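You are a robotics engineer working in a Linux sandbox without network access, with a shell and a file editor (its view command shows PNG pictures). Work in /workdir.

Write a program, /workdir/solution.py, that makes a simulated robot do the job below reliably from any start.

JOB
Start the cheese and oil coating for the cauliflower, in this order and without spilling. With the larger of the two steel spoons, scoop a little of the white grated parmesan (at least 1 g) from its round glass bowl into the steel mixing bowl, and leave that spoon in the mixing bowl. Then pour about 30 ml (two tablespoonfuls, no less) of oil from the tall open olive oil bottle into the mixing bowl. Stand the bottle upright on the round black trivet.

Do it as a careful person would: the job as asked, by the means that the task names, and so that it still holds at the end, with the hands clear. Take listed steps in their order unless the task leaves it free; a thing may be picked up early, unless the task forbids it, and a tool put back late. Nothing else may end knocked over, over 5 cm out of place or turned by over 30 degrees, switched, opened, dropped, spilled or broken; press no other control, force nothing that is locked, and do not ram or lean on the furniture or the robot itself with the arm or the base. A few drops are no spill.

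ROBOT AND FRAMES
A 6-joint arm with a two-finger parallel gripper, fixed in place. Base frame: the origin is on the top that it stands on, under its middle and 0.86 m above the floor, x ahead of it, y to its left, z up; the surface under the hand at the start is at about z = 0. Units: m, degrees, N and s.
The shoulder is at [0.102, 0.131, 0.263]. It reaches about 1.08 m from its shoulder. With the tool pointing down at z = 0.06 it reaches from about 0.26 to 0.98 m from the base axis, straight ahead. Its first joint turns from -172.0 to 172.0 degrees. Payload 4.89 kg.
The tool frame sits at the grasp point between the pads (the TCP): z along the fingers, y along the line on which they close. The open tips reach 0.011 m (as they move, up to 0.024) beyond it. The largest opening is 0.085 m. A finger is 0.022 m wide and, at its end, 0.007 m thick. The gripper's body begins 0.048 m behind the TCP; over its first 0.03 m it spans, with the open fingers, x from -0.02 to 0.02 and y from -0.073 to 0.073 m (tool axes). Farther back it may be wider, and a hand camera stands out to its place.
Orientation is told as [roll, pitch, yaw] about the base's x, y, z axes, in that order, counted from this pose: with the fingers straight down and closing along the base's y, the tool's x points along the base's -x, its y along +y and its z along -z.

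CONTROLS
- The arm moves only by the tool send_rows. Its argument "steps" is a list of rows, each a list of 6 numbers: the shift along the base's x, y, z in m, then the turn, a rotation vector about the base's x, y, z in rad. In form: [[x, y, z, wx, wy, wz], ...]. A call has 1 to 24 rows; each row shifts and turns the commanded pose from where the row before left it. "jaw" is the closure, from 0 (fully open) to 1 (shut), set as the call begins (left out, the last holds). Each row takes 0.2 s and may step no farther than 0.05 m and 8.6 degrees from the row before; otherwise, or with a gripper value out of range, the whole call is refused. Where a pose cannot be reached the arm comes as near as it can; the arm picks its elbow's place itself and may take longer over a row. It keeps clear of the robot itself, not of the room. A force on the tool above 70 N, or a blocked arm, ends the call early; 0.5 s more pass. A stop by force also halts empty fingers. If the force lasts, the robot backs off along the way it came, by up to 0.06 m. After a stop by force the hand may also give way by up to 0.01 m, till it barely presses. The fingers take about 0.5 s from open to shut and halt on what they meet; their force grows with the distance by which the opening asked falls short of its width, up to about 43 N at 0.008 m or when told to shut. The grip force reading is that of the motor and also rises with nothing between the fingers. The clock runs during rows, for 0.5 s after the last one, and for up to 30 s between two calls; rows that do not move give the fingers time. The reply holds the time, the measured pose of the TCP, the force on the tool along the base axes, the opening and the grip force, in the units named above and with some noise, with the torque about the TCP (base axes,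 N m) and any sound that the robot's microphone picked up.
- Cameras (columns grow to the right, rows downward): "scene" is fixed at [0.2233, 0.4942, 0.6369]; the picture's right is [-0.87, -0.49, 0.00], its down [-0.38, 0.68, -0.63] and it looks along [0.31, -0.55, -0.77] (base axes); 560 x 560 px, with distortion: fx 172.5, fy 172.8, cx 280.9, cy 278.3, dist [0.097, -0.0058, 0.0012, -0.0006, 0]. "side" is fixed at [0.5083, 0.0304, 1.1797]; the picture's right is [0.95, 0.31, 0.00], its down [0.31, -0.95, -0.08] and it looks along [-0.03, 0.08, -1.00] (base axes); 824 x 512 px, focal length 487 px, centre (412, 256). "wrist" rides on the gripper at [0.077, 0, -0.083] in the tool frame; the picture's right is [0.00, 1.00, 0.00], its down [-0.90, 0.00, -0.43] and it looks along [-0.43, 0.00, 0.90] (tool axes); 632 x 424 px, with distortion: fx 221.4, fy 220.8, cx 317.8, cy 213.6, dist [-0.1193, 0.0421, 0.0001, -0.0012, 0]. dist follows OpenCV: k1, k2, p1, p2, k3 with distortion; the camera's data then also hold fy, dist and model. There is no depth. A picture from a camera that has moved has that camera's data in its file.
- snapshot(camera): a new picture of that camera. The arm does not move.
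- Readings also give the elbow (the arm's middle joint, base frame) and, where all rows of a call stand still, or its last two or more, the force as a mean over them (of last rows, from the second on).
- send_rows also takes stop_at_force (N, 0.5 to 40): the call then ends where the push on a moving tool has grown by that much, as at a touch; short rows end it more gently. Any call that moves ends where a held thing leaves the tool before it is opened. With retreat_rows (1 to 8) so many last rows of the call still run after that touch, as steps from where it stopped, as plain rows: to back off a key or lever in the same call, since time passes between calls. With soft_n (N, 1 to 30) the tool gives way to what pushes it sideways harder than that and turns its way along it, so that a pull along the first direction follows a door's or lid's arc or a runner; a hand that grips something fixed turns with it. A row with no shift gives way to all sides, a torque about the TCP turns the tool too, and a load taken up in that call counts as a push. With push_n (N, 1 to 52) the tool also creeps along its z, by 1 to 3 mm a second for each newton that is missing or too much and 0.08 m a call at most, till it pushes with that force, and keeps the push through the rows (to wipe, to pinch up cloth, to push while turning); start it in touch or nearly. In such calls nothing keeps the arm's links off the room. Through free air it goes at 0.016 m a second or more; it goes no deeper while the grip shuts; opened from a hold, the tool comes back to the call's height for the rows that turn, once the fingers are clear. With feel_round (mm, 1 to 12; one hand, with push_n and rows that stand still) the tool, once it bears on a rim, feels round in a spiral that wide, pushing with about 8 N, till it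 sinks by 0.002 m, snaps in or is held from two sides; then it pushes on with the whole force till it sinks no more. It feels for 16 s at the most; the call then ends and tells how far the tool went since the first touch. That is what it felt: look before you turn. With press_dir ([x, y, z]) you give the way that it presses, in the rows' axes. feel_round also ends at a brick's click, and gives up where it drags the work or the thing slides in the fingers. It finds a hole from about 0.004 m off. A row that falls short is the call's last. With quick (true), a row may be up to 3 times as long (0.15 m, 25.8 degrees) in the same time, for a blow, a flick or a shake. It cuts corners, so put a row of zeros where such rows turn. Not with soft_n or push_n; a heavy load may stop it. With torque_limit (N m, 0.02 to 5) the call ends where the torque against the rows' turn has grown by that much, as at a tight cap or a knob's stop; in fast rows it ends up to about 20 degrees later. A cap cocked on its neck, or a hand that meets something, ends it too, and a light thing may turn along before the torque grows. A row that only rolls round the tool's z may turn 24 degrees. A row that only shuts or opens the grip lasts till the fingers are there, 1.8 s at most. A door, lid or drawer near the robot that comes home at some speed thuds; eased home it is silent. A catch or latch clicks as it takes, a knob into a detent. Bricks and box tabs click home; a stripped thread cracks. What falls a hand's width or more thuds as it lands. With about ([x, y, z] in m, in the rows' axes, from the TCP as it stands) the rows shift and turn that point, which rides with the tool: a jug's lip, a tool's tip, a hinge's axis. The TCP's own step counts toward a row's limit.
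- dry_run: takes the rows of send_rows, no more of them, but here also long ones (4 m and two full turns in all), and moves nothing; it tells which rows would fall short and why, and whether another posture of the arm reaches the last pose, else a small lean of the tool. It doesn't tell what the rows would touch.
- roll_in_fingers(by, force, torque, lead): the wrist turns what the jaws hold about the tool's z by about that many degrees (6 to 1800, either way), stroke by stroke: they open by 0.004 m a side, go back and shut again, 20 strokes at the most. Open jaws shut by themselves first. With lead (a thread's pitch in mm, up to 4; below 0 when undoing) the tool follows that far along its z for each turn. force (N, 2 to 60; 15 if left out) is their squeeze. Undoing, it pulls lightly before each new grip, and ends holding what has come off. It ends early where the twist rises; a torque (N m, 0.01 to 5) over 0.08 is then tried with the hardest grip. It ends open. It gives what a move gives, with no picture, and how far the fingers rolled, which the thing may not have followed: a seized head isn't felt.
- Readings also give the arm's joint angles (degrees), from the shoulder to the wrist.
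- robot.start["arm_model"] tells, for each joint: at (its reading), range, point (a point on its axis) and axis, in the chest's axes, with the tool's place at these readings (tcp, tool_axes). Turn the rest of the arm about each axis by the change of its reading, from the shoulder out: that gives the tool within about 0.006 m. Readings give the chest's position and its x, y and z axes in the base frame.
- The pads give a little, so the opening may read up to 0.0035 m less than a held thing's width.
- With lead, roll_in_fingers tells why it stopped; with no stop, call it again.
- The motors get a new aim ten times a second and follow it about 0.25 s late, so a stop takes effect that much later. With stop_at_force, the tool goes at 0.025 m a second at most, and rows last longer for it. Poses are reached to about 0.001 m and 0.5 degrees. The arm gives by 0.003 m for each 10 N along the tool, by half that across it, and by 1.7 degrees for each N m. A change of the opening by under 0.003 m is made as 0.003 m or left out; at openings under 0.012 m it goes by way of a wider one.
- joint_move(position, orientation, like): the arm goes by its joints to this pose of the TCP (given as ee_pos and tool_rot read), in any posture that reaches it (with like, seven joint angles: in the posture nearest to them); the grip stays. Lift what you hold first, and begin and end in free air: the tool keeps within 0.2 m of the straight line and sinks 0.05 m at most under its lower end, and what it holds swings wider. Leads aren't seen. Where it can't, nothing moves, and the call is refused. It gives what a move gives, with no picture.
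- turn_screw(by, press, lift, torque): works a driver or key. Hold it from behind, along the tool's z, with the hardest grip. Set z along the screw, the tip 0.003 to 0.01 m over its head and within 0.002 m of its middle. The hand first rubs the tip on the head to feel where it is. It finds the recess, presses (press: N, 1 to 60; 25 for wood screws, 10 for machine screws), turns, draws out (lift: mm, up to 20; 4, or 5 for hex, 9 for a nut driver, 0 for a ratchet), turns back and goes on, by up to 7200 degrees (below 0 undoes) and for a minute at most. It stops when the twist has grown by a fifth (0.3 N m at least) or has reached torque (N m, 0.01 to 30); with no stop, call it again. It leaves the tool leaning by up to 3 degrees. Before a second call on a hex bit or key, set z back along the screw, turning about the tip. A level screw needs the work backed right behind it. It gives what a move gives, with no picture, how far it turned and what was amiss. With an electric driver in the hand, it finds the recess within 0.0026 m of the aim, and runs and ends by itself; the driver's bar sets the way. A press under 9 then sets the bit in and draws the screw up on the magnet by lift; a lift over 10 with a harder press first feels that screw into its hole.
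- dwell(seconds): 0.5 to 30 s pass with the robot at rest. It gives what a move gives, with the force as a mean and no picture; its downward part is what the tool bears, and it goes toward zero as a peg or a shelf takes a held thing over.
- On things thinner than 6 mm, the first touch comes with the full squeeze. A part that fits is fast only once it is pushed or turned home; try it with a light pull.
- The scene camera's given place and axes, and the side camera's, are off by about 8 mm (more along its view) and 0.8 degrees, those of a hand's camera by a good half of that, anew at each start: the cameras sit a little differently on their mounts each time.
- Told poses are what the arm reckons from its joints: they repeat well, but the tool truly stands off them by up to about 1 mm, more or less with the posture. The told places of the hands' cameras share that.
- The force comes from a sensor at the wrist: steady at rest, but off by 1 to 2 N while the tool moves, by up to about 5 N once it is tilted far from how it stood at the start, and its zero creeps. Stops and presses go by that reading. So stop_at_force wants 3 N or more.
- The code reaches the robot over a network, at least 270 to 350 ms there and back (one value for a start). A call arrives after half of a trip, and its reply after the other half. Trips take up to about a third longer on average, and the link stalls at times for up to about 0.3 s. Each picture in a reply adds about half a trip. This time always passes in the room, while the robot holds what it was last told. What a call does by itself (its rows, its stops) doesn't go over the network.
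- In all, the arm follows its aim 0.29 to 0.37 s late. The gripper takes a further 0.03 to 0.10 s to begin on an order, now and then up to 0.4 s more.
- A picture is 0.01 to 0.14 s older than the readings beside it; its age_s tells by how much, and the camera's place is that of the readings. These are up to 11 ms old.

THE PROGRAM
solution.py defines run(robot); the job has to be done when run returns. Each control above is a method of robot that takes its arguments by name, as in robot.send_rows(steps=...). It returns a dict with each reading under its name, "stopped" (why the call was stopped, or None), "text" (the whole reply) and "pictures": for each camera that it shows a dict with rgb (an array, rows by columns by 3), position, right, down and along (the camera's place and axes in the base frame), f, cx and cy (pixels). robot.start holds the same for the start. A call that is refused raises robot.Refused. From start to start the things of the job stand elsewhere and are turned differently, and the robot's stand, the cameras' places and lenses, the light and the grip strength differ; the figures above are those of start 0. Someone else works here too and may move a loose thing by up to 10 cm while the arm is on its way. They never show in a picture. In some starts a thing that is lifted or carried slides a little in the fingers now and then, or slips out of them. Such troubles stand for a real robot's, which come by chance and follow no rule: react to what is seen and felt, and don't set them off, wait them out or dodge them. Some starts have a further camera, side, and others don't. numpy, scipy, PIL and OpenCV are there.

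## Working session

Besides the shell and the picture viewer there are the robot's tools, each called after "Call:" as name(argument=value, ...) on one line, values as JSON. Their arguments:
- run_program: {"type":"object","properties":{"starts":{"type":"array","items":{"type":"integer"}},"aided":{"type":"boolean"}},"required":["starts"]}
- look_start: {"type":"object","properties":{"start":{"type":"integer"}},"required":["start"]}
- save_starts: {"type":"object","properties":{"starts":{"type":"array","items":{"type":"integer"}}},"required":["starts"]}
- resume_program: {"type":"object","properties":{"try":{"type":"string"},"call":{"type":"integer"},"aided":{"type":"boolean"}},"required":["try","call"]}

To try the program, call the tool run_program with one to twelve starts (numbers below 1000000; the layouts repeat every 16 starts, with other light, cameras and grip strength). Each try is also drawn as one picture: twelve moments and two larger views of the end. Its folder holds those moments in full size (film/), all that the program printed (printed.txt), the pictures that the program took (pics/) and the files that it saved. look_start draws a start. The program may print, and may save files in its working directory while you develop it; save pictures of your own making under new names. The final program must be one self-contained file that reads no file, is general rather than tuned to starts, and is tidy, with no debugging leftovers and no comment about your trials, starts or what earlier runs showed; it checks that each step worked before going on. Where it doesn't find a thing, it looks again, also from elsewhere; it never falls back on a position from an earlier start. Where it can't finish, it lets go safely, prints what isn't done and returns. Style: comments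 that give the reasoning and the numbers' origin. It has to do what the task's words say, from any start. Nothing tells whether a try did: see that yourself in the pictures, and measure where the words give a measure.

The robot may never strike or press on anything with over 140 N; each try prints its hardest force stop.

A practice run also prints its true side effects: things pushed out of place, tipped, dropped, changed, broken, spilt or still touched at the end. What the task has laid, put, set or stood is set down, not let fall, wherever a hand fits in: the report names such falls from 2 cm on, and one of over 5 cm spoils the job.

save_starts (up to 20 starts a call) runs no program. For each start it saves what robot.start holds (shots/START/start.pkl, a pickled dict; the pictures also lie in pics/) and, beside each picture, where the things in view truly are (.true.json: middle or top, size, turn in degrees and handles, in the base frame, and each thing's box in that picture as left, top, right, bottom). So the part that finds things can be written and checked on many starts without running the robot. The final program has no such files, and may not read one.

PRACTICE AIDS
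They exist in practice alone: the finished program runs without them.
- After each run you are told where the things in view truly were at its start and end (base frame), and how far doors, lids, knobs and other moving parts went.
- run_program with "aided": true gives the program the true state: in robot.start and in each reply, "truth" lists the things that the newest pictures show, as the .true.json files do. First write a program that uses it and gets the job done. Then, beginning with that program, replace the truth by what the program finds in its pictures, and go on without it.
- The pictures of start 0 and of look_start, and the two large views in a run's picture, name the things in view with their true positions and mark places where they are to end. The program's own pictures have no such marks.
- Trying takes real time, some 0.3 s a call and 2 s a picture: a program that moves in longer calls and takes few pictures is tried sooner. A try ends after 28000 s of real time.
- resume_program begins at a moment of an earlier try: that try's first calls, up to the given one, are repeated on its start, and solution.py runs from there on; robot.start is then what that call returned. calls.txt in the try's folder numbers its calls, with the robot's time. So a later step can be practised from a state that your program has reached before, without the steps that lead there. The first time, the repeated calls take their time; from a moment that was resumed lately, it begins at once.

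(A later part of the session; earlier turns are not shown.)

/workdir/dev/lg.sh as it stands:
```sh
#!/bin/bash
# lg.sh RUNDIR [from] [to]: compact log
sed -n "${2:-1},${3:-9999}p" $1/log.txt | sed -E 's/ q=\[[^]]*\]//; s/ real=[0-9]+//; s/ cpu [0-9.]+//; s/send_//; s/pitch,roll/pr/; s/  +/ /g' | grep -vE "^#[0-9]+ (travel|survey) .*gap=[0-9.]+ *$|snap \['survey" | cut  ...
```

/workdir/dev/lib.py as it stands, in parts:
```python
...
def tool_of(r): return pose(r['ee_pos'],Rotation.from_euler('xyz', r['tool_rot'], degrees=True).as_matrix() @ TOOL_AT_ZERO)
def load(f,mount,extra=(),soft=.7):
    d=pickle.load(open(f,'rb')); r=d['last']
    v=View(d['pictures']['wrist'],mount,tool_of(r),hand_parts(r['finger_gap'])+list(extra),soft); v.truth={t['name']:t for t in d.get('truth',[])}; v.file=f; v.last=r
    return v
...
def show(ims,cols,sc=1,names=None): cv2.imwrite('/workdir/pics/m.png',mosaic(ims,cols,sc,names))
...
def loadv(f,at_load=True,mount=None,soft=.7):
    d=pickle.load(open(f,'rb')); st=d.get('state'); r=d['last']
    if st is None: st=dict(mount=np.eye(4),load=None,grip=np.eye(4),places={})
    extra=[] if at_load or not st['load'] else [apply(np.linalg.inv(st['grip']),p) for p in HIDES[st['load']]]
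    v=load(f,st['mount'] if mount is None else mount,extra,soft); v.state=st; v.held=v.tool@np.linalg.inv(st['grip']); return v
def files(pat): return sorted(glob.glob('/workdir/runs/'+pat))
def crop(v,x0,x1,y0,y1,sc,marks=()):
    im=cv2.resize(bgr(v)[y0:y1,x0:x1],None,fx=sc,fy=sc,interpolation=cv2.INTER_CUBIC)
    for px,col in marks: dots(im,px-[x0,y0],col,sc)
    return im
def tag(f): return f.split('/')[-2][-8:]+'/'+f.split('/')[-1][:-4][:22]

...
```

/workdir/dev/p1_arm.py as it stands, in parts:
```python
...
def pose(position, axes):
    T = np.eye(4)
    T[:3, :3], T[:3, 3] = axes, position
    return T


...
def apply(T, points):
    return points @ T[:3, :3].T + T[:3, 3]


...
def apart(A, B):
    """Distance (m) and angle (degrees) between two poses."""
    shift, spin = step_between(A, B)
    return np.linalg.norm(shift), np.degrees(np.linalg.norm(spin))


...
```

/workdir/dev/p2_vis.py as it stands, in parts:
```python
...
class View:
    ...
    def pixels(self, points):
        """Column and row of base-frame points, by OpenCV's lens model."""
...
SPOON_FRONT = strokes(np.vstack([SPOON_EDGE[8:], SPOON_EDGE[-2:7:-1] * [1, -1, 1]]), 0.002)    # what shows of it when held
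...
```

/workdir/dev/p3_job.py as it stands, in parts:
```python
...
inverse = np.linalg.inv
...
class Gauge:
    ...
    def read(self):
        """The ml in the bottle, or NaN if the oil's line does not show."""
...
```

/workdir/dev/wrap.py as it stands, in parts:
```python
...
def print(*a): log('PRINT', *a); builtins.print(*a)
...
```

```bash
cd /workdir/dev; for s in 380; do echo == $s; ./lg.sh ../runs/030_start$s 1 9999 135 | grep -E "PRINT|take|GRAMS|spoon_in_space|leaning|held_spoon|slip|left the|thud" | head -70; done
```

```text
== 380
 spoon_in_space 0.31 [0.6801 0.0007 0. ]
PRINT Trying again: the fingers shut to 0 mm, which is not the spoon
 spoon_in_space 0.17 [0.9723 0.1688 0.0413]
 spoon_in_space 0.32 [0.6394 0.0617 0.0002]
#66 pick_spoon 8 t=145.0 p=[0.6231, 0.0619, 0.0812] F=[1.6, 0.9, 0.5] gap=0.0 stopped in row 5: the held thing left the tool; the comma
PRINT Trying again: the held thing has slipped
 spoon_in_space 0.30 [0.6366 0.064 0.0003]
 held_spoon 0.53 [0.6376 0.0625 0.0884]
 GRAMS 0.00 off 4.7 mm 1.3 deg
 held_spoon 0.46 [0.3091 0.3567 0.1237]
 GRAMS 0.00 off 4.9 mm 3.0 deg
 held_spoon 0.39 [0.2258 0.2901 0.0859]
 GRAMS 0.00 off 5.2 mm 4.0 deg
#100 scoop 16 t=202.7 p=[0.2215, 0.2964, 0.0867] F=[2.4, 1.0, -1.9] gap=0.0 stopped in row 10: the held thing left the tool; the comman
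PRINT Trying again: the held thing has slipped
 leaning_spoon 0.58 [0.2221 0.3016 0.0334]
 leaning_spoon 0.39 [0.2264 0.3021 0.0365]
#142 pick_spoon 8 t=245.8 p=[0.2284, 0.2982, 0.1274] F=[0.8, 0.8, -1.4] gap=0.0 stopped in row 6: the held thing left the tool; the com
PRINT Trying again: the held thing has slipped
 leaning_spoon 0.66 [0.2273 0.3053 0.0345]
 leaning_spoon 0.39 [0.2234 0.3098 0.035 ]
#163 pick_spoon 8 t=280.9 p=[0.225, 0.3069, 0.1254] F=[1.0, 0.6, -2.1] gap=0.0 stopped in row 6: the held thing left the tool; the comm
PRINT Trying again: the held thing has slipped
 leaning_spoon 0.77 [0.2279 0.3028 0.0368]
 leaning_spoon 0.51 [0.2291 0.3025 0.0339]
 held_spoon 0.53 [0.2297 0.3041 0.121 ]
 GRAMS 1.13 off 2.7 mm 0.8 deg
 held_spoon 0.42 [0.281 0.4633 0.1289]
 GRAMS 1.02 off 2.1 mm 0.4 deg
 held_spoon 0.40 [0.1612 0.4233 0.084 ]
 GRAMS 1.05 off 2.3 mm 1.4 deg
 held_spoon 0.36 [0.1626 0.4196 0.0861]
 GRAMS 1.72 off 2.6 mm 6.0 deg
 held_spoon 0.33 [ 0.2409 -0.1602 0.169 ]
 GRAMS 3.10 off 4.0 mm 3.8 deg
 held_spoon 0.32 [ 0.403 -0.1701 0.1083]
 GRAMS 2.99 off 4.5 mm 5.3 deg
 held_spoon 0.52 [ 0.4031 -0.1665 0.154 ]
 GRAMS 0.11 off 5.0 mm 9.3 deg
 held_spoon 0.32 [0.2911 0.2577 0.1195]
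 GRAMS 0.57 off 4.8 mm 8.8 deg
 held_spoon 0.39 [0.2261 0.2814 0.0827]
 GRAMS 0.64 off 5.7 mm 14.0 deg
 held_spoon 0.34 [0.2268 0.285 0.0821]
 GRAMS 1.16 off 7.2 mm 18.0 deg
 held_spoon 0.40 [ 0.2847 -0.2381 0.146 ]
 GRAMS 1.16 off 6.2 mm 15.7 deg
 held_spoon 0.31 [ 0.4172 -0.1674 0.1074]
 GRAMS 1.05 off 6.7 mm 17.7 deg
 held_spoon 0.51 [ 0.4127 -0.1608 0.1522]
 GRAMS 0.00 off 6.1 mm 15.9 deg
 leaning_spoon 0.71 [ 0.406 -0.147 0.0507]
#302 snap ['take_bottle', 'add_oil']
#305 snap ['take_bottle', 'add_oil']
#306 take_bottle 10 t=480.6 p=[0.8554, 0.1936, 0.1199] F=[6.8, 2.8, -1.0] gap=0.0852 
#308 take_bottle 6 t=484.9 p=[0.8553, 0.1932, 0.1396] F=[7.4, 2.5, -7.5] gap=0.0631 
#309 snap ['check_bottle', 'take_bottle']
#310 take_bottle 8 t=488.9 p=[0.8259, 0.1969, 0.2293] F=[7.7, 2.5, -8.0] gap=0.0617 
#311 snap ['check_bottle', 'take_bottle']
```

```bash
cd /workdir/dev; ./lg.sh ../runs/030_start371 1 9999 150 | grep -E "PRINT|GRAMS|CHEESE|spoon_in_space|leaning|held_spoon|left the|thud|held_bottle|PORTION|VOLUME|put_back|set_down" | sed 's/^ *//' | awk '/held_spoon/{h=$2; next} /GRAMS/{printf "{%s g%s %smm %sd} ", h,$2,$4,$6; next} /VOLUME/{printf "V%s(z%s) ", $2, $NF; next} {print ""; printf "%s", $0}' | head -70
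```

```text
spoon_in_space 0.06 [0.9931 0.0098 0. ]
spoon_in_space 0.12 [0.9408 0.1786 0.0439]
leaning_spoon 0.16 [ 0.7223 -0.0308 0.0673]
spoon_in_space 0.03 [ 0.4284 -0.062 0. ]
leaning_spoon 0.24 [0.6387 0.0213 0.049 ]
spoon_in_space 0.20 [ 0.8882 -0.0586 0.0249]
spoon_in_space 0.43 [ 0.9071 -0.0664 0. ]{0.59 g0.00 1.5mm 1.0d} {0.49 g0.00 3.1mm 4.4d} {0.47 g0.00 4.3mm 5.7d} {0.35 g1.03 3.6mm 9.4d} 
PRINT Trying again: the spoon is not seen in the fingers
spoon_in_space 0.33 [ 0.9067 -0.066 0. ]{0.39 g2.62 1.1mm 1.3d} {0.38 g3.28 3.2mm 7.5d} {0.45 g2.41 2.9mm 7.9d} {0.38 g2.39 2.7mm 5.7d} {0.32 g2.94 5.0mm 8.8d} {0.34 g2.71 4.8mm 8.9d} {0.51 g1.19 5.8mm 14.1d} {0.51 g1.30 5.8mm 14.0d} 
CHEESE 1.08
PRINT Trying again: the spoon sits badly in the fingers
spoon_in_space 0.41 [ 0.9086 -0.0649 0. ]{0.59 g0.00 2.3mm 1.2d} {0.52 g0.00 3.8mm 4.8d} {0.53 g0.00 4.5mm 5.8d} {0.43 g0.20 2.4mm 6.9d} {0.37 g0.10 1.8mm 6.9d} {0.37 g0.12 1.4mm 7.7d} {0.37 g1.12 1.4mm 5.8d} {0.44 g1.31 2.1mm 8.8d} {0.39 g1.27 1.5mm 7.8d} {0.41 g0.26 1.7mm 7.8d} {0.42 g0.26 1.9mm 8.0d} 
CHEESE 1.95
leaning_spoon 0.65 [0.6807 0.0257 0.0541]
held_bottle 0.39 [1.0614 0.028 0.0191]
held_bottle 0.41 [1.0349 0.0166 0.1101]
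held_bottle 0.54 [ 0.6393 -0.3272 0.1268]V438.0(z136.3]) V435.4(z136.3]) V437.1(z136.3]) V425.6(z142.8]) V422.0(z142.7]) V422.3(z142.4]) 
PORTION measured 13.4 expected 20.0 poured 13.4 clinging 58.0
PRINT Trying again: the bottle has slid in the fingers
#286 snap ['put_back', 'add_oil']
held_bottle 0.40 [ 0.6488 -0.0248 0.1342]
#287 put_back 3 t=548.6 p=[0.6524, -0.0233, 0.277] F=[-2.06, -2.06, -6.32] gap=0.0612 
#290 set_down 21 t=559.2 p=[1.0606, 0.0325, 0.1788] F=[-0.7, -2.3, -6.3] gap=0.0612 
#291 set_down 21 t=563.9 p=[1.0605, 0.032, 0.1434] F=[-0.8, -2.3, -2.3] gap=0.0612 stopped in row 19: the force on the tool changed by as much as was 
held_bottle 0.48 [ 1.0605 0.0271 -0.0002]
PRINT Trying again: the bottle has slid in the fingers
#318 put_back 7 t=603.0 p=[1.0581, 0.0282, 0.1411] F=[-0.5, -2.5, 1.8] gap=0.0612 stopped in row 4: the force on the tool changed by as much as was as
held_bottle 0.41 [1.0611 0.0252 0.02 ]
held_bottle 0.47 [1.0338 0.0165 0.1048]
held_bottle 0.51 [ 0.6362 -0.3274 0.1282]
PRINT Trying again: the bottle has slid in the fingers
#358 snap ['put_back', 'add_oil']
held_bottle 0.43 [ 0.6521 -0.0278 0.1356]
#359 put_back 3 t=668.9 p=[0.6517, -0.0264, 0.2789] F=[-2.1, -1.93, -6.75] gap=0.0612 
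#362 set_down 21 t=678.7 p=[1.0604, 0.0335, 0.1796] F=[-0.6, -1.9, -6.1] gap=0.0612 
#363 set_down 21 t=683.4 p=[1.0605, 0.033, 0.1441] F=[-1.4, -2.1, -2.5] gap=0.0612 stopped in row 19: the force on the tool changed by as much as was 
held_bottle 0.41 [1.0592 0.0277 0.0197]
held_bottle 0.42 [1.0317 0.0177 0.1095]
held_bottle 0.49 [ 0.6466 -0.3169 0.1294]V429.2(z132.5]) V428.6(z132.5]) V428.6(z132.5]) V430.5(z132.5]) V430.1(z132.5]) V430.3(z132.5]) V416.3(z132.5]) V416.3(z132.5]) V416.2(z132.5]) 
PORTION measured 14.1 expected 17.7 poured 27.5 clinging 62.6V410.2(z132.5]) V410.2(z132.5]) V409.9(z132.5]) 
PORTION measured 6.2 expected 7.1 poured 33.7 clinging 64.6V406.7(z132.5]) V405.7(z132.5]) V406.8(z132.5]) 
PORTION measured 3.5 expected 4.0 poured 37.2 clinging 66.1
held_bottle 0.48 [0.6866 0.4655 0.1147]
#447 set_down 21 t=820.4 p=[0.9146, 0.21, 0.1853] F=[-1.8, -1.8, -5.5] gap=0.0612 
#448 set_down 21 t=825.0 p=[0.9149, 0.2102, 0.1505] F=[-1.9, -1.1, -1.9] gap=0.0612 stopped in row 19: the force on the tool changed by as much as was
```

View /workdir/runs/030_start371/film.png

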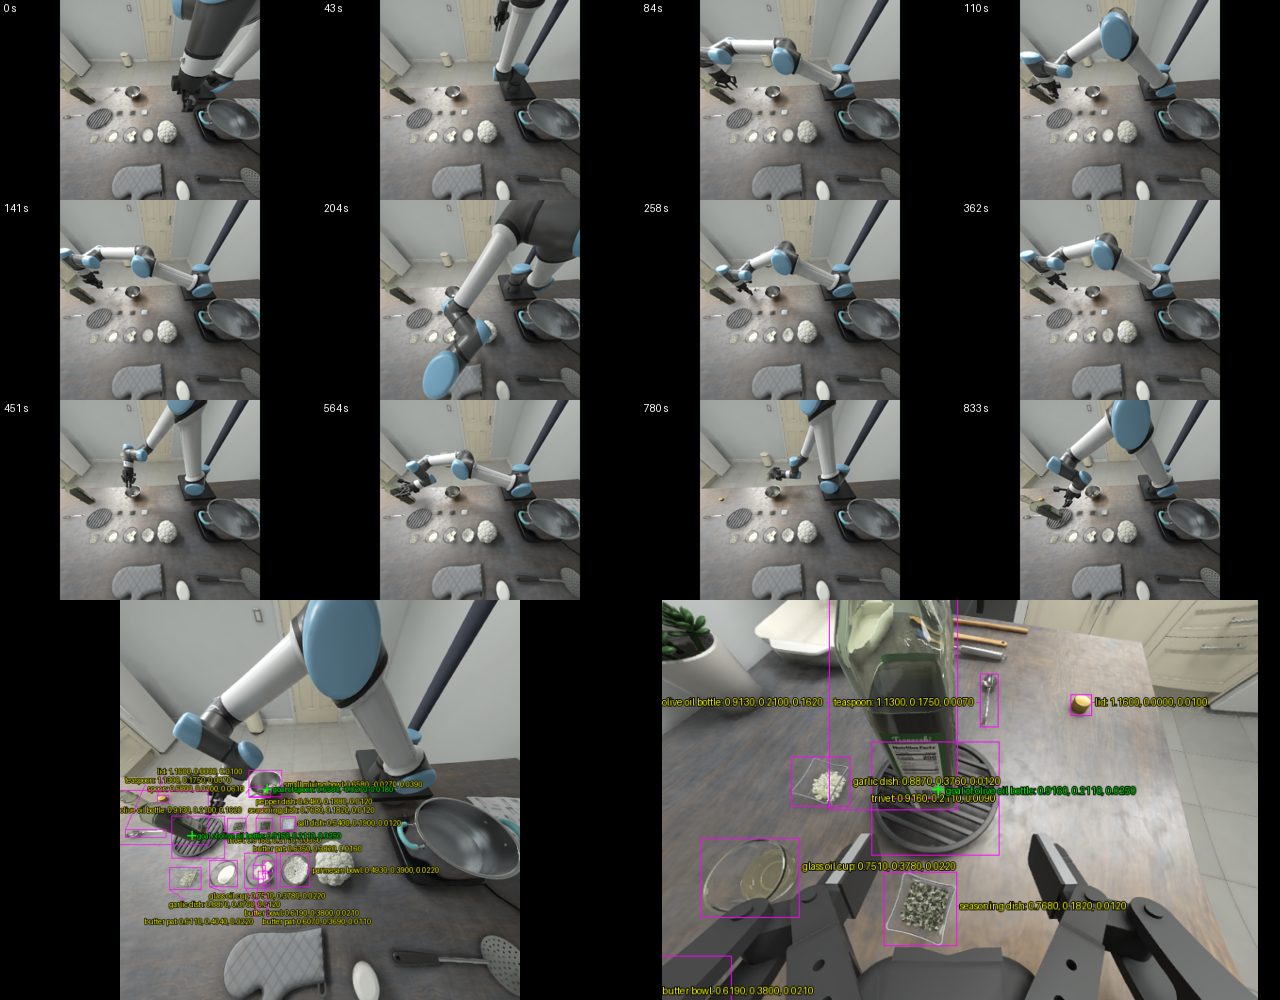

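```bash
cd /workdir/dev; n=$(grep -n "not seen in the fingers" ../runs/030_start371/log.txt | head -1 | cut -d: -f1); ./lg.sh ../runs/030_start371 $((n-14)) $((n+3)) 150; sed -n '/^def held_spoon/,/^def heap_on/p' p2_vis.py; sed -n '/^def spoon_score/,/^def /p' p2_vis.py; for r in 027 029 030; do grep -h "held_spoon" ../runs/${r}_start*/log.txt | awk '{print $2}'; done | sort -n | head -20 | tr '\n' ' '
```

```text
#98 scoop 11 t=193.7 p=[0.496, 0.4594, 0.1349] F=[1.4, -0.7, 0.0] gap=0.0086 
#99 scoop 16 t=197.8 p=[0.4963, 0.4534, 0.0777] F=[0.6, -0.4, -0.5] gap=0.0086 
#100 scoop 16 t=201.9 p=[0.4963, 0.4827, 0.1135] F=[-0.3, 0.2, -0.7] gap=0.0086 
#101 snap ['scoop', 'spoon_over']
 held_spoon 0.35 [0.4994 0.4622 0.0916]
 heap_on 0.0005
 GRAMS 1.03 off 3.6 mm 9.4 deg
 choose (0, 0, 0, 10) room 0.040
 choose (np.float64(5.755753277795858), -1, 0) room 0.028
 choose (260, 0, 80) room 0.086
#105 snap ['locate', 'bring_over']
 find mixing bowl 0.57 [ 0.6588 -0.0263 0. ]
 held_spoon 0.19 [0.7962 0.0356 0.1737]
PRINT Trying again: the spoon is not seen in the fingers
#106 still_holds 5 t=212.3 p=[0.7903, 0.0452, 0.2031] F=[0.45, -0.14, -0.55] gap=0.0086 
#107 lay_spoon 4 t=214.0 p=[0.7902, 0.0454, 0.229] F=[0.3, -0.2, -1.1] gap=0.0086 
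 choose (0, 0, 0) room 0.057
def held_spoon(view, taken, last, pads):
    """The spoon's pose in the pads, which let it slide and pitch from how it was taken.

    Its mirror images and the rims under it offer false edges, so a pose near the last one is preferred.
    """
    def score(poses):
        slid = np.einsum('ni,ni->n', poses[:, :3, 0], apply(last, pads) - poses[:, :3, 3]) - pads[0]
        swung = np.degrees(np.arccos(np.clip(poses[:, :3, 0] @ last[:3, 0], -1, 1)))
        return outline_score([view], placed(poses, SPOON_FRONT)) - 5 * np.abs(slid) - 0.002 * swung

    pitches = all_moves(y=np.arange(-0.002, 0.0021, 0.001), pitch=np.arange(-10, 60, 1.5), pivot=pads)
    poses = taken @ pitches[:, None] @ all_moves(x=np.arange(-0.014, 0.015, 0.002))
    return fit_best(score, poses.reshape(-1, 4, 4), [0.001, 0.0005, 0, 0.3, 0.8, 0], pads, rounds=6)


def heap_on(view, spoon):
def spoon_score(views, poses):
    """The worse of handle and bowl counts most, for many things have a long edge or a round one."""
    handle, bowl, around = (outline_score(views, placed(poses, part)) for part in (SPOON_HANDLE, SPOON_BOWL, ROUND_SPOON))
    return (handle + bowl + np.minimum(handle, bowl)) / 3 - np.maximum(around, 0)


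def lying_spoons(views, centre, half):
0.19 0.25 0.27 0.27 0.28 0.28 0.28 0.28 0.29 0.29 0.29 0.29 0.30 0.31 0.31 0.31 0.32 0.32 0.32 0.32 
```

```bash
cd /workdir/dev; cat > t103.py <<'EOF'
from lib import *
exec(open('p3_job.py').read().split('def grams_in')[0].split('class Worker')[0])
ims=[];nm=[]
for f in files('030_start371/v10[15]*pkl')+files('030_start371/v09[0-9]*pkl')[-1:]:
    v=loadv(f,soft=1.2); p=v.pixels(apply(v.held,np.array([.065,0,.014]))).astype(int)
    y=max(p[1]-110,0)
    ims.append(crop(v,p[0]-110,p[0]+110,y,y+260,2,[(v.pixels(apply(v.held,SPOON_FRONT.reshape(-1,3))),(0,0,255))])); nm.append(tag(f)[5:20])
show(ims,3,1,nm)
EOF
python3 t103.py; grep -n "SPOON_FRONT" p2_vis.py
```

```text
175:SPOON_FRONT = strokes(np.vstack([SPOON_EDGE[8:], SPOON_EDGE[-2:7:-1] * [1, -1, 1]]), 0.002)    # what shows of it when held
502:        return outline_score([view], placed(poses, SPOON_FRONT)) - 5 * np.abs(slid) - 0.002 * swung
```

View /workdir/pics/m.png

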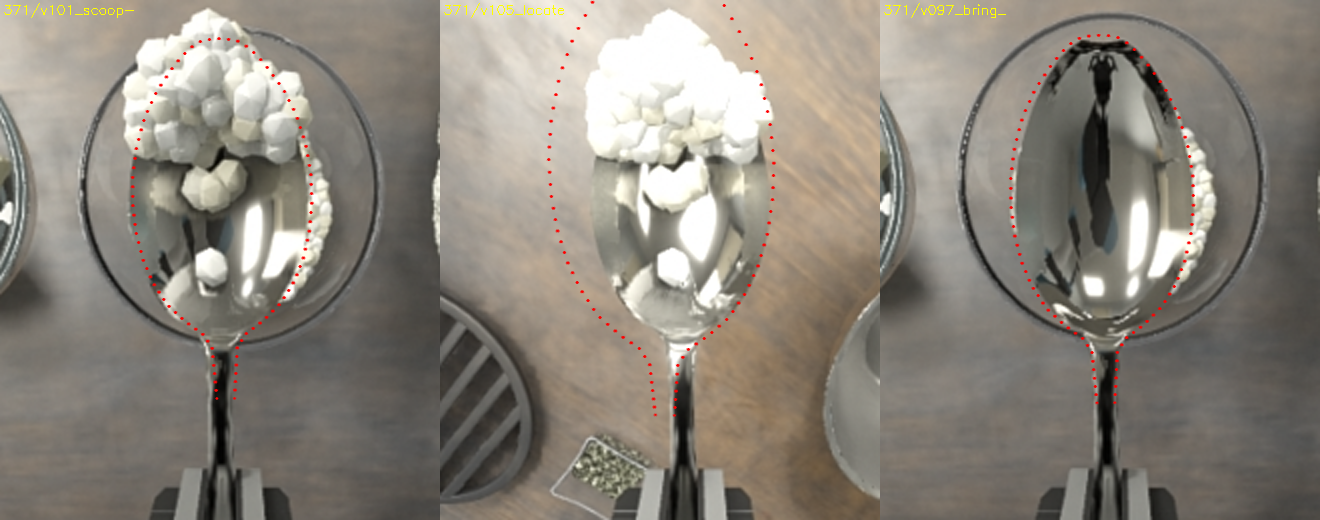

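```bash
cd /workdir/dev; grep -E "^#10[2-6] " ../runs/030_start371/log.txt | cut -c1-220; sed -n '/^class View/,/^def /p' p2_vis.py | head -60; sed -n '/^class Arm/,$p' p1_arm.py
```

```text
#104 travel send_21 t=209.4 real=490 p=[0.7904, 0.045, 0.2032] q=[-8, 39, 0, 72, 107, 86, -134] F=[0.3, -0.3, -0.5] gap=0.0086  
#105 snap ['locate', 'bring_over']
#106 still_holds send_5 t=212.3 real=498 p=[0.7903, 0.0452, 0.2031] q=[-8, 39, 0, 72, 107, 86, -134] F=[0.45, -0.14, -0.55] gap=0.0086  
class View:
    """One picture of the hand camera. Its place is the told one, corrected by the shared mount."""

    def __init__(self, picture, mount, tool, blocking, softness=0.7):
        self.rgb = picture['rgb'].astype(np.float32)
        self.grey = np.log(self.rgb.mean(2) + 10)         # in logs, contrast does not depend on the light
        self.white = max(np.percentile(self.rgb.min(2), 99.5), 170)
        axes = np.column_stack([picture['right'], picture['down'], picture['along']])
        self.told = pose(picture['position'], Rotation.from_matrix(axes).as_matrix())
        self.focal = np.array([picture['f'], picture.get('fy', picture['f'])])
        self.middle = np.array([picture['cx'], picture['cy']])
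        self.lens = picture.get('dist', np.zeros(5))
        self.mount, self.tool = mount, tool
        self.slopes = cv2.merge([cv2.Sobel(blur(self.grey, softness), cv2.CV_32F, *order, scale=softness / 5.6)
                                 for order in ((1, 0), (0, 1))])
        self.free = self.free_of([apply(tool, part) for part in blocking])

    @property
    def camera(self):
        return self.told @ self.mount

    def pixels(self, points):
        """Column and row of base-frame points, by OpenCV's lens model."""
        camera = self.camera
        seen = (points - camera[:3, 3]) @ camera[:3, :3]
        depth = np.maximum(seen[..., 2], 0.2 * np.abs(seen[..., :2]).max(-1) + 1e-6)   # behind means far outside
        x, y = seen[..., 0] / depth, seen[..., 1] / depth
        r2 = np.minimum(x * x + y * y, 5.0)               # the picture's corners lie at about 3
        k1, k2, p1, p2, k3 = self.lens
        gain = 1 + r2 * (k1 + r2 * (k2 + r2 * k3))
        bent = [x * gain + 2 * p1 * x * y + p2 * (r2 + 2 * x * x), y * gain + p1 * (r2 + 2 * y * y) + 2 * p2 * x * y]
        return (np.stack(bent, -1) * self.focal + self.middle).astype(np.float32)

    def free_of(self, parts):
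        """A picture that is 1 where none of these convex parts is in the way."""
        blocked = np.zeros(self.grey.shape, np.uint8)
        for corners in parts:
            edges = corners[:, None, None] + np.linspace(0, 1, 5)[:, None] * (corners[None] - corners[:, None])[:, :, None]
            cv2.fillConvexPoly(blocked, cv2.convexHull(self.pixels(edges).reshape(-1, 2).astype(np.int32)), 1)
        blocked[[0, -1]] = blocked[:, [0, -1]] = 1
        return 1 - cv2.dilate(blocked, np.ones((7, 7))).astype(np.float32)


def read(image, pixels):
class Arm:
    """Keeps the commanded pose and turns paths of tool poses into calls of send_rows."""

    def __init__(self, robot):
        self.robot, self.holding = robot, 0.0             # the opening round a thing that is not to get lost
        self.note(robot.start)
        self.aim = self.tool.copy()

    def note(self, reply):
        self.reply = reply
        axes = Rotation.from_euler('xyz', reply['tool_rot'], degrees=True).as_matrix() @ TOOL_AT_ZERO
        self.tool = pose(reply['ee_pos'], axes)
        self.joints = np.delete(reply['joint angles'], 2)
        self.posture = USUAL if self.joints[4] > 0 else FLIPPED
        self.gap, self.borne = reply['finger_gap'], -reply.get('mean force', reply['force'])[2]
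        return reply

    def rows(self, poses):
        return [np.concatenate(step_between(A, B)).tolist() for A, B in zip([self.aim] + poses, poses)]

    def reaches(self, path):
        """Whether the path keeps clear of the robot's own mast and shoulder.

        A dry run takes 24 rows, so they go to the poses that best outline the ways of TCP, camera and wrist.
        """
        ways = np.array([apply(T, np.array([0 * UP, CAMERA, -HAND * UP])).ravel() for T in path])
        picks = [0, len(path) - 1]
        for _ in range(22):
            outline = np.column_stack([np.interp(range(len(path)), picks, column) for column in ways[picks].T])
            picks = sorted({*picks, np.argmax(np.linalg.norm(ways - outline, axis=1))})
        return 'would fall short' not in self.robot.dry_run(steps=self.rows([path[i] for i in picks]))

    def send(self, poses, **options):
        """One call with a row for each pose. Tells whether it ran through and the tool arrived."""
        stopped = self.note(self.robot.send_rows(steps=self.rows(poses), **options))['stopped']
        distance, angle = apart(self.tool, poses[-1])
        arrived = not stopped and distance < 0.008 and angle < 3
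        self.aim = (poses[-1] if arrived else self.tool).copy()
        if self.holding and (self.gap < self.holding / 2 or 'left the tool' in (stopped or '')):
            raise Mishap('the held thing has slipped')
        return arrived

    def follow(self, path, speed=0.2, spin=38.0, **options):
        """Pass through the poses at up to speed (m/s) and spin (degrees/s).

        The arm rests between calls, so each call eases in and out by itself.
        """
        path = [self.aim] + list(path)
        spans = np.array([apart(A, B) for A, B in zip(path, path[1:])]) / [speed, spin]
        clock = np.concatenate([[0], np.cumsum(spans.max(1) + 1e-6)])
        calls = int(np.ceil(clock[-1] / 4.2))             # 24 rows of 0.2 s, less the easing
        for call in range(calls):
            count = int(np.ceil(clock[-1] / calls / 0.2)) + 2
            pace = np.minimum(np.minimum(np.arange(count), np.arange(count)[::-1]) + 1, 3)
            times = (call + np.cumsum(pace) / pace.sum()) * clock[-1] / calls
            places = np.interp(times, clock, np.arange(len(path)))
            starts = np.minimum(places.astype(int), len(path) - 2)
            if not self.send([blend(path[i], path[i + 1], at - i) for i, at in zip(starts, places)], **options):
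                return False
        return True

    def go(self, path, speed=0.2, spin=38.0, **options):
        """Follow a path to its end. Falling short of it does no harm, but running into something ends the job."""
        if not self.follow(path, speed, spin, **options):
            stopped = self.reply['stopped']
            raise Trouble(f'the arm was stopped ({stopped})') if stopped else Mishap('the arm fell short')

    def retrace(self, path):
        """Go back to a path's start from as far as the tool has come along it."""
        reached = np.argmin([np.dot(apart(self.aim, T), [1, 0.002]) for T in path])
        self.go(path[max(reached - 1, 0)::-1], speed=0.1)

    def grip(self, opening):
        """Set the fingers; an opening of 0 squeezes with all their force."""
        self.send([self.aim] * 2, jaw=float(np.clip(1 - opening / FULL_OPENING, 0, 1)))

    def change_posture(self, T, posture):
        angles = np.degrees(Rotation.from_matrix(T[:3, :3] @ TOOL_AT_ZERO.T).as_euler('xyz'))
        self.note(self.robot.joint_move(position=T[:3, 3].tolist(), orientation=angles.tolist(),
                                        like=np.insert(joints_for(T, posture), 2, 0).tolist()))
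        arrived = apart(self.tool, T)[0] < 0.008 and self.posture == posture
        self.aim = (T if arrived else self.tool).copy()
        if not arrived:
            raise Trouble('the wrist did not turn over')

    def rest(self, seconds):
        self.send([self.aim] * round(seconds / 0.2))
```

```bash
cd /workdir/dev; sed -n '/^class Worker/,/^# ------/p' p3_job.py
```

```text
class Worker:
    """The arm with its camera, what it holds, where each thing was last seen, and what is left to do."""

    def __init__(self, robot):
        self.robot, self.arm = robot, Arm(robot)
        self.mount, self.places, self.overview = np.eye(4), {}, []
        self.fence = np.full(len(FENCE_SIDES), np.inf)
        self.load, self.homes = None, {}                  # the held thing, and where each thing was first taken
        self.grip = self.first_grip = np.eye(4)           # the tool's pose in its frame, now and when it was taken
        self.unladen = 0.0                                # the force sensor's reading before it was lifted
        self.cheese, self.furrows = 0.0, []               # g in the mixing bowl, and the strokes' directions
        self.todo = ['cheese into the bowl', 'spoon left in the bowl', 'oil into the bowl', 'bottle on the trivet']
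        self.look()

    def place(self, name):
        return flat(self.places[name][:3, 3])

    def held(self):
        return self.arm.tool @ inverse(self.grip)

    def done(self, step):
        self.todo = [other for other in self.todo if other != step]

    def blocking(self):
        return hand_parts(self.arm.gap) + [apply(inverse(self.grip), part) for part in HIDES.get(self.load, [])]

    def look(self):
        self.picture = self.robot.snapshot(camera='wrist')['pictures']['wrist']
        self.view = View(self.picture, self.mount, self.arm.tool, self.blocking())
        return self.view

    def view_of_load(self, **options):
        """The last picture again, without the mask over the held thing."""
        return View(self.picture, self.mount, self.view.tool, hand_parts(self.arm.gap), **options)

    def posts(self, without):
        """Upright cylinders round the robot's foot, the spoon and all that stands taller than the clutter."""
        posts = list(ROBOT_FOOT)
        for name in set(self.places) - {self.load, *without}:
            if name == 'spoon':
                posts += spoon_posts(self.places[name])
            elif SIZES[name][1] > CLUTTER:
                posts.append((*self.place(name)[:2], *SIZES[name]))
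        return posts

    def swept(self, path):
        """Balls that wrap arm, hand and load along a path; None if the joints cannot follow it."""
        balls = [hand_balls(self.arm.gap)] + ([carried(inverse(self.grip), WRAPS[self.load])] if self.load else [])
        angles = [joints_for(T, self.arm.posture) for T in path]
        if any(q is None for q in angles) or np.abs(np.diff(angles, axis=0)).max(initial=0) > 90:
            return None
        return np.vstack([np.vstack([links(q)[1], carried(T, np.vstack(balls))]) for T, q in zip(path, angles)])

    def room(self, path, without=(), floor=CLUTTER):
        """The least gap that is kept along a path; -1 if it is out of reach."""
        balls = self.swept(path)
        if balls is None:
            return -1.0
        return min(clearance(balls, self.posts(without), floor), np.min(self.fence - balls[:, :3] @ FENCE_SIDES.T - balls[:, 3:]))

    def route(self, goal, onward=()):
        """The lowest way to the goal that is as roomy as its ends, else the roomiest; None if all are tight.

        Evenly turning joints need not keep a load level, so ways that tip it by 10 degrees more are out.
        The arm must also be able to go on from there through the onward poses.
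        """
        start, routes = self.arm.aim, []
        wanted = min(self.room([start]), self.room([goal]), ROOMY) - 0.005
        for height, inward in ((0, 0), (0.2, 0), (0.28, 0), (0.36, 0), (0.44, 0), (0.3, 0.12), (0.44, 0.12)):
            if height == 0 or inward or height > min(start[2, 3], goal[2, 3]):
                up, over = (shifted(T, max(height - T[2, 3], 0) * UP - inward * flat(T[:3, 3])) for T in (start, goal))
                path = line(start, up)[1:] + swing(up, over, self.arm.posture)[1:] + line(over, goal)[1:]
                tilts = [tilt_of(T @ inverse(self.grip)) for T in path]
                gap = -1 if self.load and max(tilts) > max(tilts[0], tilts[-1]) + 10 else self.room(path)
                if gap > max(min(wanted, 0), -1):
                    routes.append((path, min(gap, max(wanted, 0))))
        return next((path for path, _ in ranked(routes)[:3] if self.arm.reaches([*path, *onward])), None)

    def travel(self, goal):
        path = self.route(goal)
        if path is None:
            raise NoRoom('there is no clear way for the arm')
        self.arm.go(path, speed=0.15 if self.load else 0.22)

    def choose(self, options, path_of, cost=lambda option: 0, **rules):
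        """The option whose path has most room, less its cost; 100 degrees of joint travel cost 0.01 m."""
        merits = []
        for option in options:
            path = path_of(option)
            gap = self.room(path, **rules)
            if gap > -0.01:                   # balls and cylinders are at least that much too big
                travel = np.abs(joints_for(path[0], self.arm.posture) - self.arm.joints).max()
                merits.append((option, min(gap, 0.035) - 1e-4 * travel - cost(option)))
        for option, _ in ranked(merits):
            path = path_of(option)
            if self.route(path[0], path):
                return option
        raise NoRoom('no pose of the arm has room for the next move')

    def survey(self):
        """Sweep the camera over the table from well above the bottle, and find the big things roughly.

        The hand stays within the fence's radius. Its height and lean alternate, for the calibration.
        """
        self.arm.go([shifted(self.arm.aim, (0.45 - self.arm.aim[2, 3]) * UP)])
        for azimuths in (np.linspace(70, -70, 6), np.linspace(-84, 84, 7)):
            self.overview = [self.look()]
            for count, azimuth in enumerate(azimuths):
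                radius, height, lean = (0.5, 0.43, 12) if count % 2 else (0.45, 0.48, 0)
                self.travel(pose(radius * heading(azimuth) + height * UP, fingers_down(azimuth, lean)))
                self.overview.append(self.look())
            calibrate(self.overview, self.mount)
            for name in [name for name in FINDERS if name not in self.places]:
                found, score = FINDERS[name][0](self.overview, *WORKSPACE)
                if score > FINDERS[name][1]:
                    self.places[name] = found
            if len(self.places) == len(FINDERS):
                break
        else:
            raise Trouble('not found: ' + ', '.join(set(FINDERS) - set(self.places)))
        extents = np.array([self.place(name) for name in FINDERS]) @ FENCE_SIDES.T
        self.fence = np.maximum(extents.max(0) + FENCE_MARGIN, FENCE_RADIUS)
        self.mind_cauliflower()

    def mind_cauliflower(self):
        """It is the one tall thing that lies near enough to the parmesan for the hand to meet it.

        The survey's pictures fill in what the last one cuts off.
        """
        found, score = find_cauliflower([*self.overview, self.view], self.place('parmesan'), 0.3)
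        if score > 0.5:
            self.places['cauliflower'] = found

    def look_at(self, centre, radius, attitudes, near, tried=(), heights=(0.2, 0.26, 0.32), aside=0.0):
        """Take a picture from a new pose in which a round patch shows past hand and load.

        Of such poses, views from right above (or aside from there by a given step) count, and
        nearness to the pose that the work will start from.
        """
        patch = centre + np.vstack([size * heading(np.arange(0, 360, 24)) for size in (radius / 2, radius, radius + 0.04)])
        ticks = np.linspace(-0.3, 0.3, 11)
        eyes = box(ticks, ticks, heights)
        stands = np.array([pose(centre + aside + eye - axes @ CAMERA, axes) for axes in attitudes for eye in eyes])
        in_tool = np.einsum('nji,nmj->nmi', stands[:, :3, :3], patch - stands[:, None, :3, 3])
        free = self.view.free_of([apply(self.view.tool, part) for part in self.blocking()])
        shown = read(free, self.view.pixels(apply(self.view.tool, in_tool))).mean(1)
        sharpness = np.tile(eyes[:, 2] / (eyes * eyes).sum(1), len(attitudes))      # 5 at best
        aligned = np.einsum('nij,ij->n', stands[:, :3, :3], near[:3, :3])           # 3 when alike, -1 when opposed
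        merit = shown + 0.04 * sharpness + 0.03 * aligned - 0.5 * np.linalg.norm(stands[:, :3, 3] - near[:3, 3], axis=1)
        for T in stands[np.argsort(-merit)[:len(stands) // 3]]:
            eye = apply(T, CAMERA)
            if all(np.linalg.norm(eye - view.told[:3, 3]) > 0.1 for view in tried) and self.room([T]) > 0.025:
                with suppress(NoRoom):
                    self.travel(T)
                    return self.look()
        raise NoRoom('there is no place to look from')

    def locate(self, name, near, attitudes=None):
        """Find a thing again close up, right before it is worked on. One that has moved gets a second look.

        Unless attitudes are given, the hand only turns about the upright, which keeps its load level.
        """
        (finder, least), (radius, height), tried = FINDERS[name], SIZES[name], []
        attitudes = attitudes or [turn(UP, by) @ near[:3, :3] for by in range(-60, 61, 15)]
        for _ in range(5):
            view = self.look_at(self.place(name) + height * UP, radius + 0.03 * len(tried), attitudes, near, tried)
            found, score = finder([view], self.place(name), SEARCH + 0.04 * len(tried))
            if score < least:
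                tried.append(view)
                continue
            moved = np.linalg.norm(flat(found[:3, 3]) - self.place(name))
            self.places[name] = found
            if moved < 0.03:
                return
        raise Trouble(f'the {name} was not found')

    def still_there(self, name):
        """Whether the last picture shows the thing's rim, or an arc of it, where it was. It refines the place."""
        found, score = fit_rim([self.view], name, self.place(name), enough=0.15)
        if score > RIM_SHOWS:
            self.places[name] = found
        return score > RIM_SHOWS

    def take(self, name, grip, least, most):
        """Shut the fingers and check by their opening that the thing is between them."""
        self.arm.grip(0)
        if not least < self.arm.gap < most:
            raise Mishap(f'the fingers shut to {1000 * self.arm.gap:.0f} mm, which is not the {name}')
        self.load, self.grip, self.first_grip, self.arm.holding = name, grip, grip, self.arm.gap
        self.unladen = self.arm.borne
        self.homes.setdefault(name, self.held())

    def let_go(self, opening):
        self.places[self.load], self.load, self.arm.holding = self.held(), None, 0.0
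        self.arm.grip(opening)

    def still_holds(self):
        """After a mishap: give the fingers time to shut again, then tell by their opening."""
        self.arm.holding = 0.0
        self.arm.rest(1.0)
        if self.load and self.arm.gap < EMPTY:
            self.places[self.load], self.load = standing(self.held()[:3, 3], azimuth_of(self.held()[:3, 0])), None
        self.arm.holding = self.arm.gap if self.load else 0.0
        return bool(self.load)


# ---------------------------------------------------------------- the cheese
```

```bash
cd /workdir/dev; cat > t104.py <<'EOF'
from lib import *
out=[]
for f in files(sys.argv[1]+'/v*pkl'):
    d=pickle.load(open(f,'rb')); p=d['pictures']['wrist']
    told=pose(p['position'], Rotation.from_matrix(np.column_stack([p['right'],p['down'],p['along']])).as_matrix())
    H=inverse(tool_of(d['last']))@told
    out.append((f,H,d))
import itertools
for run,g in itertools.groupby(out,lambda o:o[0].split('/')[-2]):
    g=list(g); med=np.median([h[:3,3] for _,h,_ in g],0); R0=g[0][1]
    dev=np.array([np.linalg.norm(h[:3,3]-med) for _,h,_ in g])*1000
    print(run,len(g),'median %.2f'%np.median(dev),'p95 %.2f'%np.percentile(dev,95),[(f.split('/')[-1][:18],round(x,1),round(apart(h,R0)[1],2)) for (f,h,_),x in zip(g,dev) if x>1.5])
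EOF
python3 t104.py '030_start*'
```

```text
Traceback (most recent call last):
  File "/workdir/dev/t104.py", line 6, in <module>
    H=inverse(tool_of(d['last']))@told
      ^^^^^^^
NameError: name 'inverse' is not defined. Did you mean: 'reversed'?
```

```bash
cd /workdir/dev; grep -n "inverse" p1_arm.py | head -3; head -20 p1_arm.py; python3 - <<'EOF'
import os
print(os.getcwd())
EOF
sed -i 's/inverse(tool_of/np.linalg.inv(tool_of/' t104.py; python3 t104.py '030_start*'
```

```text
from contextlib import suppress
from copy import copy
from itertools import combinations, product

import cv2
import numpy as np
from scipy.ndimage import gaussian_filter1d, maximum_filter1d
from scipy.optimize import least_squares
from scipy.spatial.transform import Rotation


class Trouble(Exception):
    """A step did not work out; the message says what was seen or felt."""


class Mishap(Trouble):
    """A thing slipped or is not where it was: worth another look and another attempt."""


class NoRoom(Mishap):
/workdir/dev
030_start370 53 median 0.44 p95 0.85 []
030_start371 121 median 0.56 p95 1.02 []
030_start372 58 median 0.71 p95 1.17 []
030_start373 51 median 0.66 p95 0.90 []
030_start374 49 median 0.40 p95 0.91 [('v006_survey-_run_m', np.float64(1.9), np.float64(0.19))]
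030_start375 62 median 0.65 p95 1.19 []
030_start376 63 median 0.63 p95 1.14 [('v009_survey-_run_m', np.float64(1.7), np.float64(0.18))]
030_start377 46 median 0.54 p95 1.01 []
030_start378 62 median 0.45 p95 0.95 []
030_start379 67 median 0.52 p95 0.94 []
030_start380 77 median 0.51 p95 0.86 []
030_start381 52 median 0.64 p95 0.94 []
```

```bash
cd /workdir/dev; cat > t105.py <<'EOF'
from lib import *
for f in files('030_start371/v09[0-9]*pkl')[-1:]+files('030_start371/v10[15]*pkl'):
    v=loadv(f,soft=1.2); print(tag(f)); print(v.state['grip'][:3]); print((np.linalg.inv(v.told)@v.held)[:3,3], v.focal, v.rgb.shape)
EOF
python3 t105.py; grep -n "^inverse\|def inverse" *.py | head -3
```

```text
start371/v097_bring_over-scoop
[[ 0.9893 -0.0091  0.1457 -0.0164]
 [-0.009  -1.     -0.0014  0.0015]
 [ 0.1457  0.0001 -0.9893  0.0267]]
[0.0013 0.0106 0.128 ] [221.4 220.8] (424, 632, 3)
start371/v101_scoop-spoon_over
[[ 0.9858 -0.0125  0.1677 -0.0173]
 [-0.0123 -0.9999 -0.0023  0.0022]
 [ 0.1677  0.0002 -0.9858  0.0267]]
[0.0027 0.01   0.1286] [221.4 220.8] (424, 632, 3)
start371/v105_locate-bring_over
[[ 0.9955  0.0204 -0.0924 -0.014 ]
 [ 0.0203 -0.9998 -0.0021 -0.0036]
 [-0.0924  0.0002 -0.9957  0.0265]]
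[-0.0027  0.0085  0.1233] [221.4 220.8] (424, 632, 3)
p3_job.py:17:inverse = np.linalg.inv
p3_job_v1.py:12:inverse = np.linalg.inv
p3_job_v10.py:17:inverse = np.linalg.inv
```

```bash
cd /workdir/dev; grep -n "SPOON_EDGE" -A3 p2_vis.py | head -24; sed -n '/^def outline_score/,/^def /p' p2_vis.py; sed -n '/^def fit_best/,/^def /p' p2_vis.py; grep -h "held_spoon" ../runs/029_start360/log.txt | head -8
```

```text
169:SPOON_EDGE = np.array([[-95.5, 0, 2], [-94, 3.4, 2], [-91, 5.7, 2], [-85, 6, 2], [-65, 5.7, 3], [-45, 4.9, 6], [-20, 3.6, 11],
170-                       [0, 2.6, 14], [18, 2.1, 16], [30, 2.9, 16], [33, 4.9, 15], [36, 8.9, 15], [40, 13, 15],
171-                       [45, 16.2, 14], [50, 18.1, 14], [56, 19.4, 14], [62, 19.8, 14], [68, 19.5, 14], [74, 18.3, 14],
172-                       [80, 16.2, 14], [85, 13.4, 14], [90, 9.4, 14], [93, 6.2, 14], [94.5, 3.4, 14], [94.7, 0, 14]]) / 1000
173:SPOON = strokes(np.vstack([SPOON_EDGE, SPOON_EDGE[-2::-1] * [1, -1, 1]]), 0.004)
174-SPOON_HANDLE, SPOON_BOWL = SPOON[SPOON[:, 0, 0] < 0.03], SPOON[SPOON[:, 0, 0] >= 0.03]
175:SPOON_FRONT = strokes(np.vstack([SPOON_EDGE[8:], SPOON_EDGE[-2:7:-1] * [1, -1, 1]]), 0.002)    # what shows of it when held
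176:SPOON_TIP = SPOON_EDGE[-1]
177-ROCKED = 15                                   # degrees: it also comes to rest rolled this far to either side
178-# How it rests with its handle on a bowl's rim: the tip's m past the middle and over the table, and the pitch.
179-LEANING = {'mixing bowl': (0.02, 0.008, 43), 'parmesan': (0.015, 0.018, 22)}
--
181:ROUND_SPOON = np.vstack([strokes(SPOON_EDGE[3:-4] * [1, side, 1] + side * 0.013 * Y, 0.008) for side in (-1, 1)]
182-                        + [strokes(np.array([[0.105, side, 0], [0.135, side, 0]]) * [end, 0.004, 1], 0.008)
183-                           for side in (-1, 1) for end in (-1, 1)])
184-
--
193:    return np.array([along, 0, np.interp(along, SPOON_EDGE[:, 0], SPOON_EDGE[:, 2])])
194-
195-
196-def spoon_at(centre, azimuth, ahead, height, pitch):
--
443:    outside = np.hypot(np.maximum(np.abs(points[:, 1]) - np.interp(points[:, 0], *SPOON_EDGE.T[:2]), 0),
444-                       np.maximum(np.abs(points[:, 0]) - SPOON_TIP[0], 0))
def outline_score(views, outline, enough=0.6):
    """Mean edge match of outlines [..., stroke, end, xyz], which may be given as a function of the view.

    It is cut where less than enough of an outline shows, for a mostly hidden one proves little.
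    """
    total = seen = 0
    for view in views:
        match, free = edge_match(view, outline(view) if callable(outline) else outline)
        total, seen = total + (match * free).mean(-1), seen + free.mean(-1)
    return total / np.maximum(seen, enough)


def moves(rows, pivot=(0, 0, 0)):
def fit_best(score, poses, slack, pivot=(0, 0, 0), rounds=9):
    """The best fit that starts from one of the five most promising poses."""
    return best_of(fit(score, T, slack, pivot, rounds) for T in poses[np.argsort(-score(poses))[:5]])


def ranked(hits):
    held_spoon 0.53 [ 0.885 -0.062  0.088] err=[1 0 0] yaw 44/45.0 pitch,roll 2,-0/1 cpu 0.4
    held_spoon 0.54 [0.585 0.214 0.128] err=[0 1 0] yaw 60/60.0 pitch,roll 0,-0/2 cpu 0.4
    held_spoon 0.54 [0.495 0.247 0.087] err=[ 0  2 -1] yaw 90/91.0 pitch,roll 1,-0/2 cpu 0.4
    held_spoon 0.38 [0.494 0.248 0.088] err=[0 1 1] yaw 91/90.0 pitch,roll -4,0/3 cpu 0.4
    held_spoon 0.45 [0.52  0.018 0.166] err=[-1  2  1] yaw 69/69.0 pitch,roll 3,-0/3 cpu 0.4
    held_spoon 0.48 [ 0.618 -0.102  0.112] err=[0 1 0] yaw 50/51.0 pitch,roll 0,0/2 cpu 0.3
    held_spoon 0.56 [ 0.623 -0.096  0.155] err=[ 0  0 -2] yaw 52/55.0 pitch,roll 80,2/79 cpu 0.4
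```

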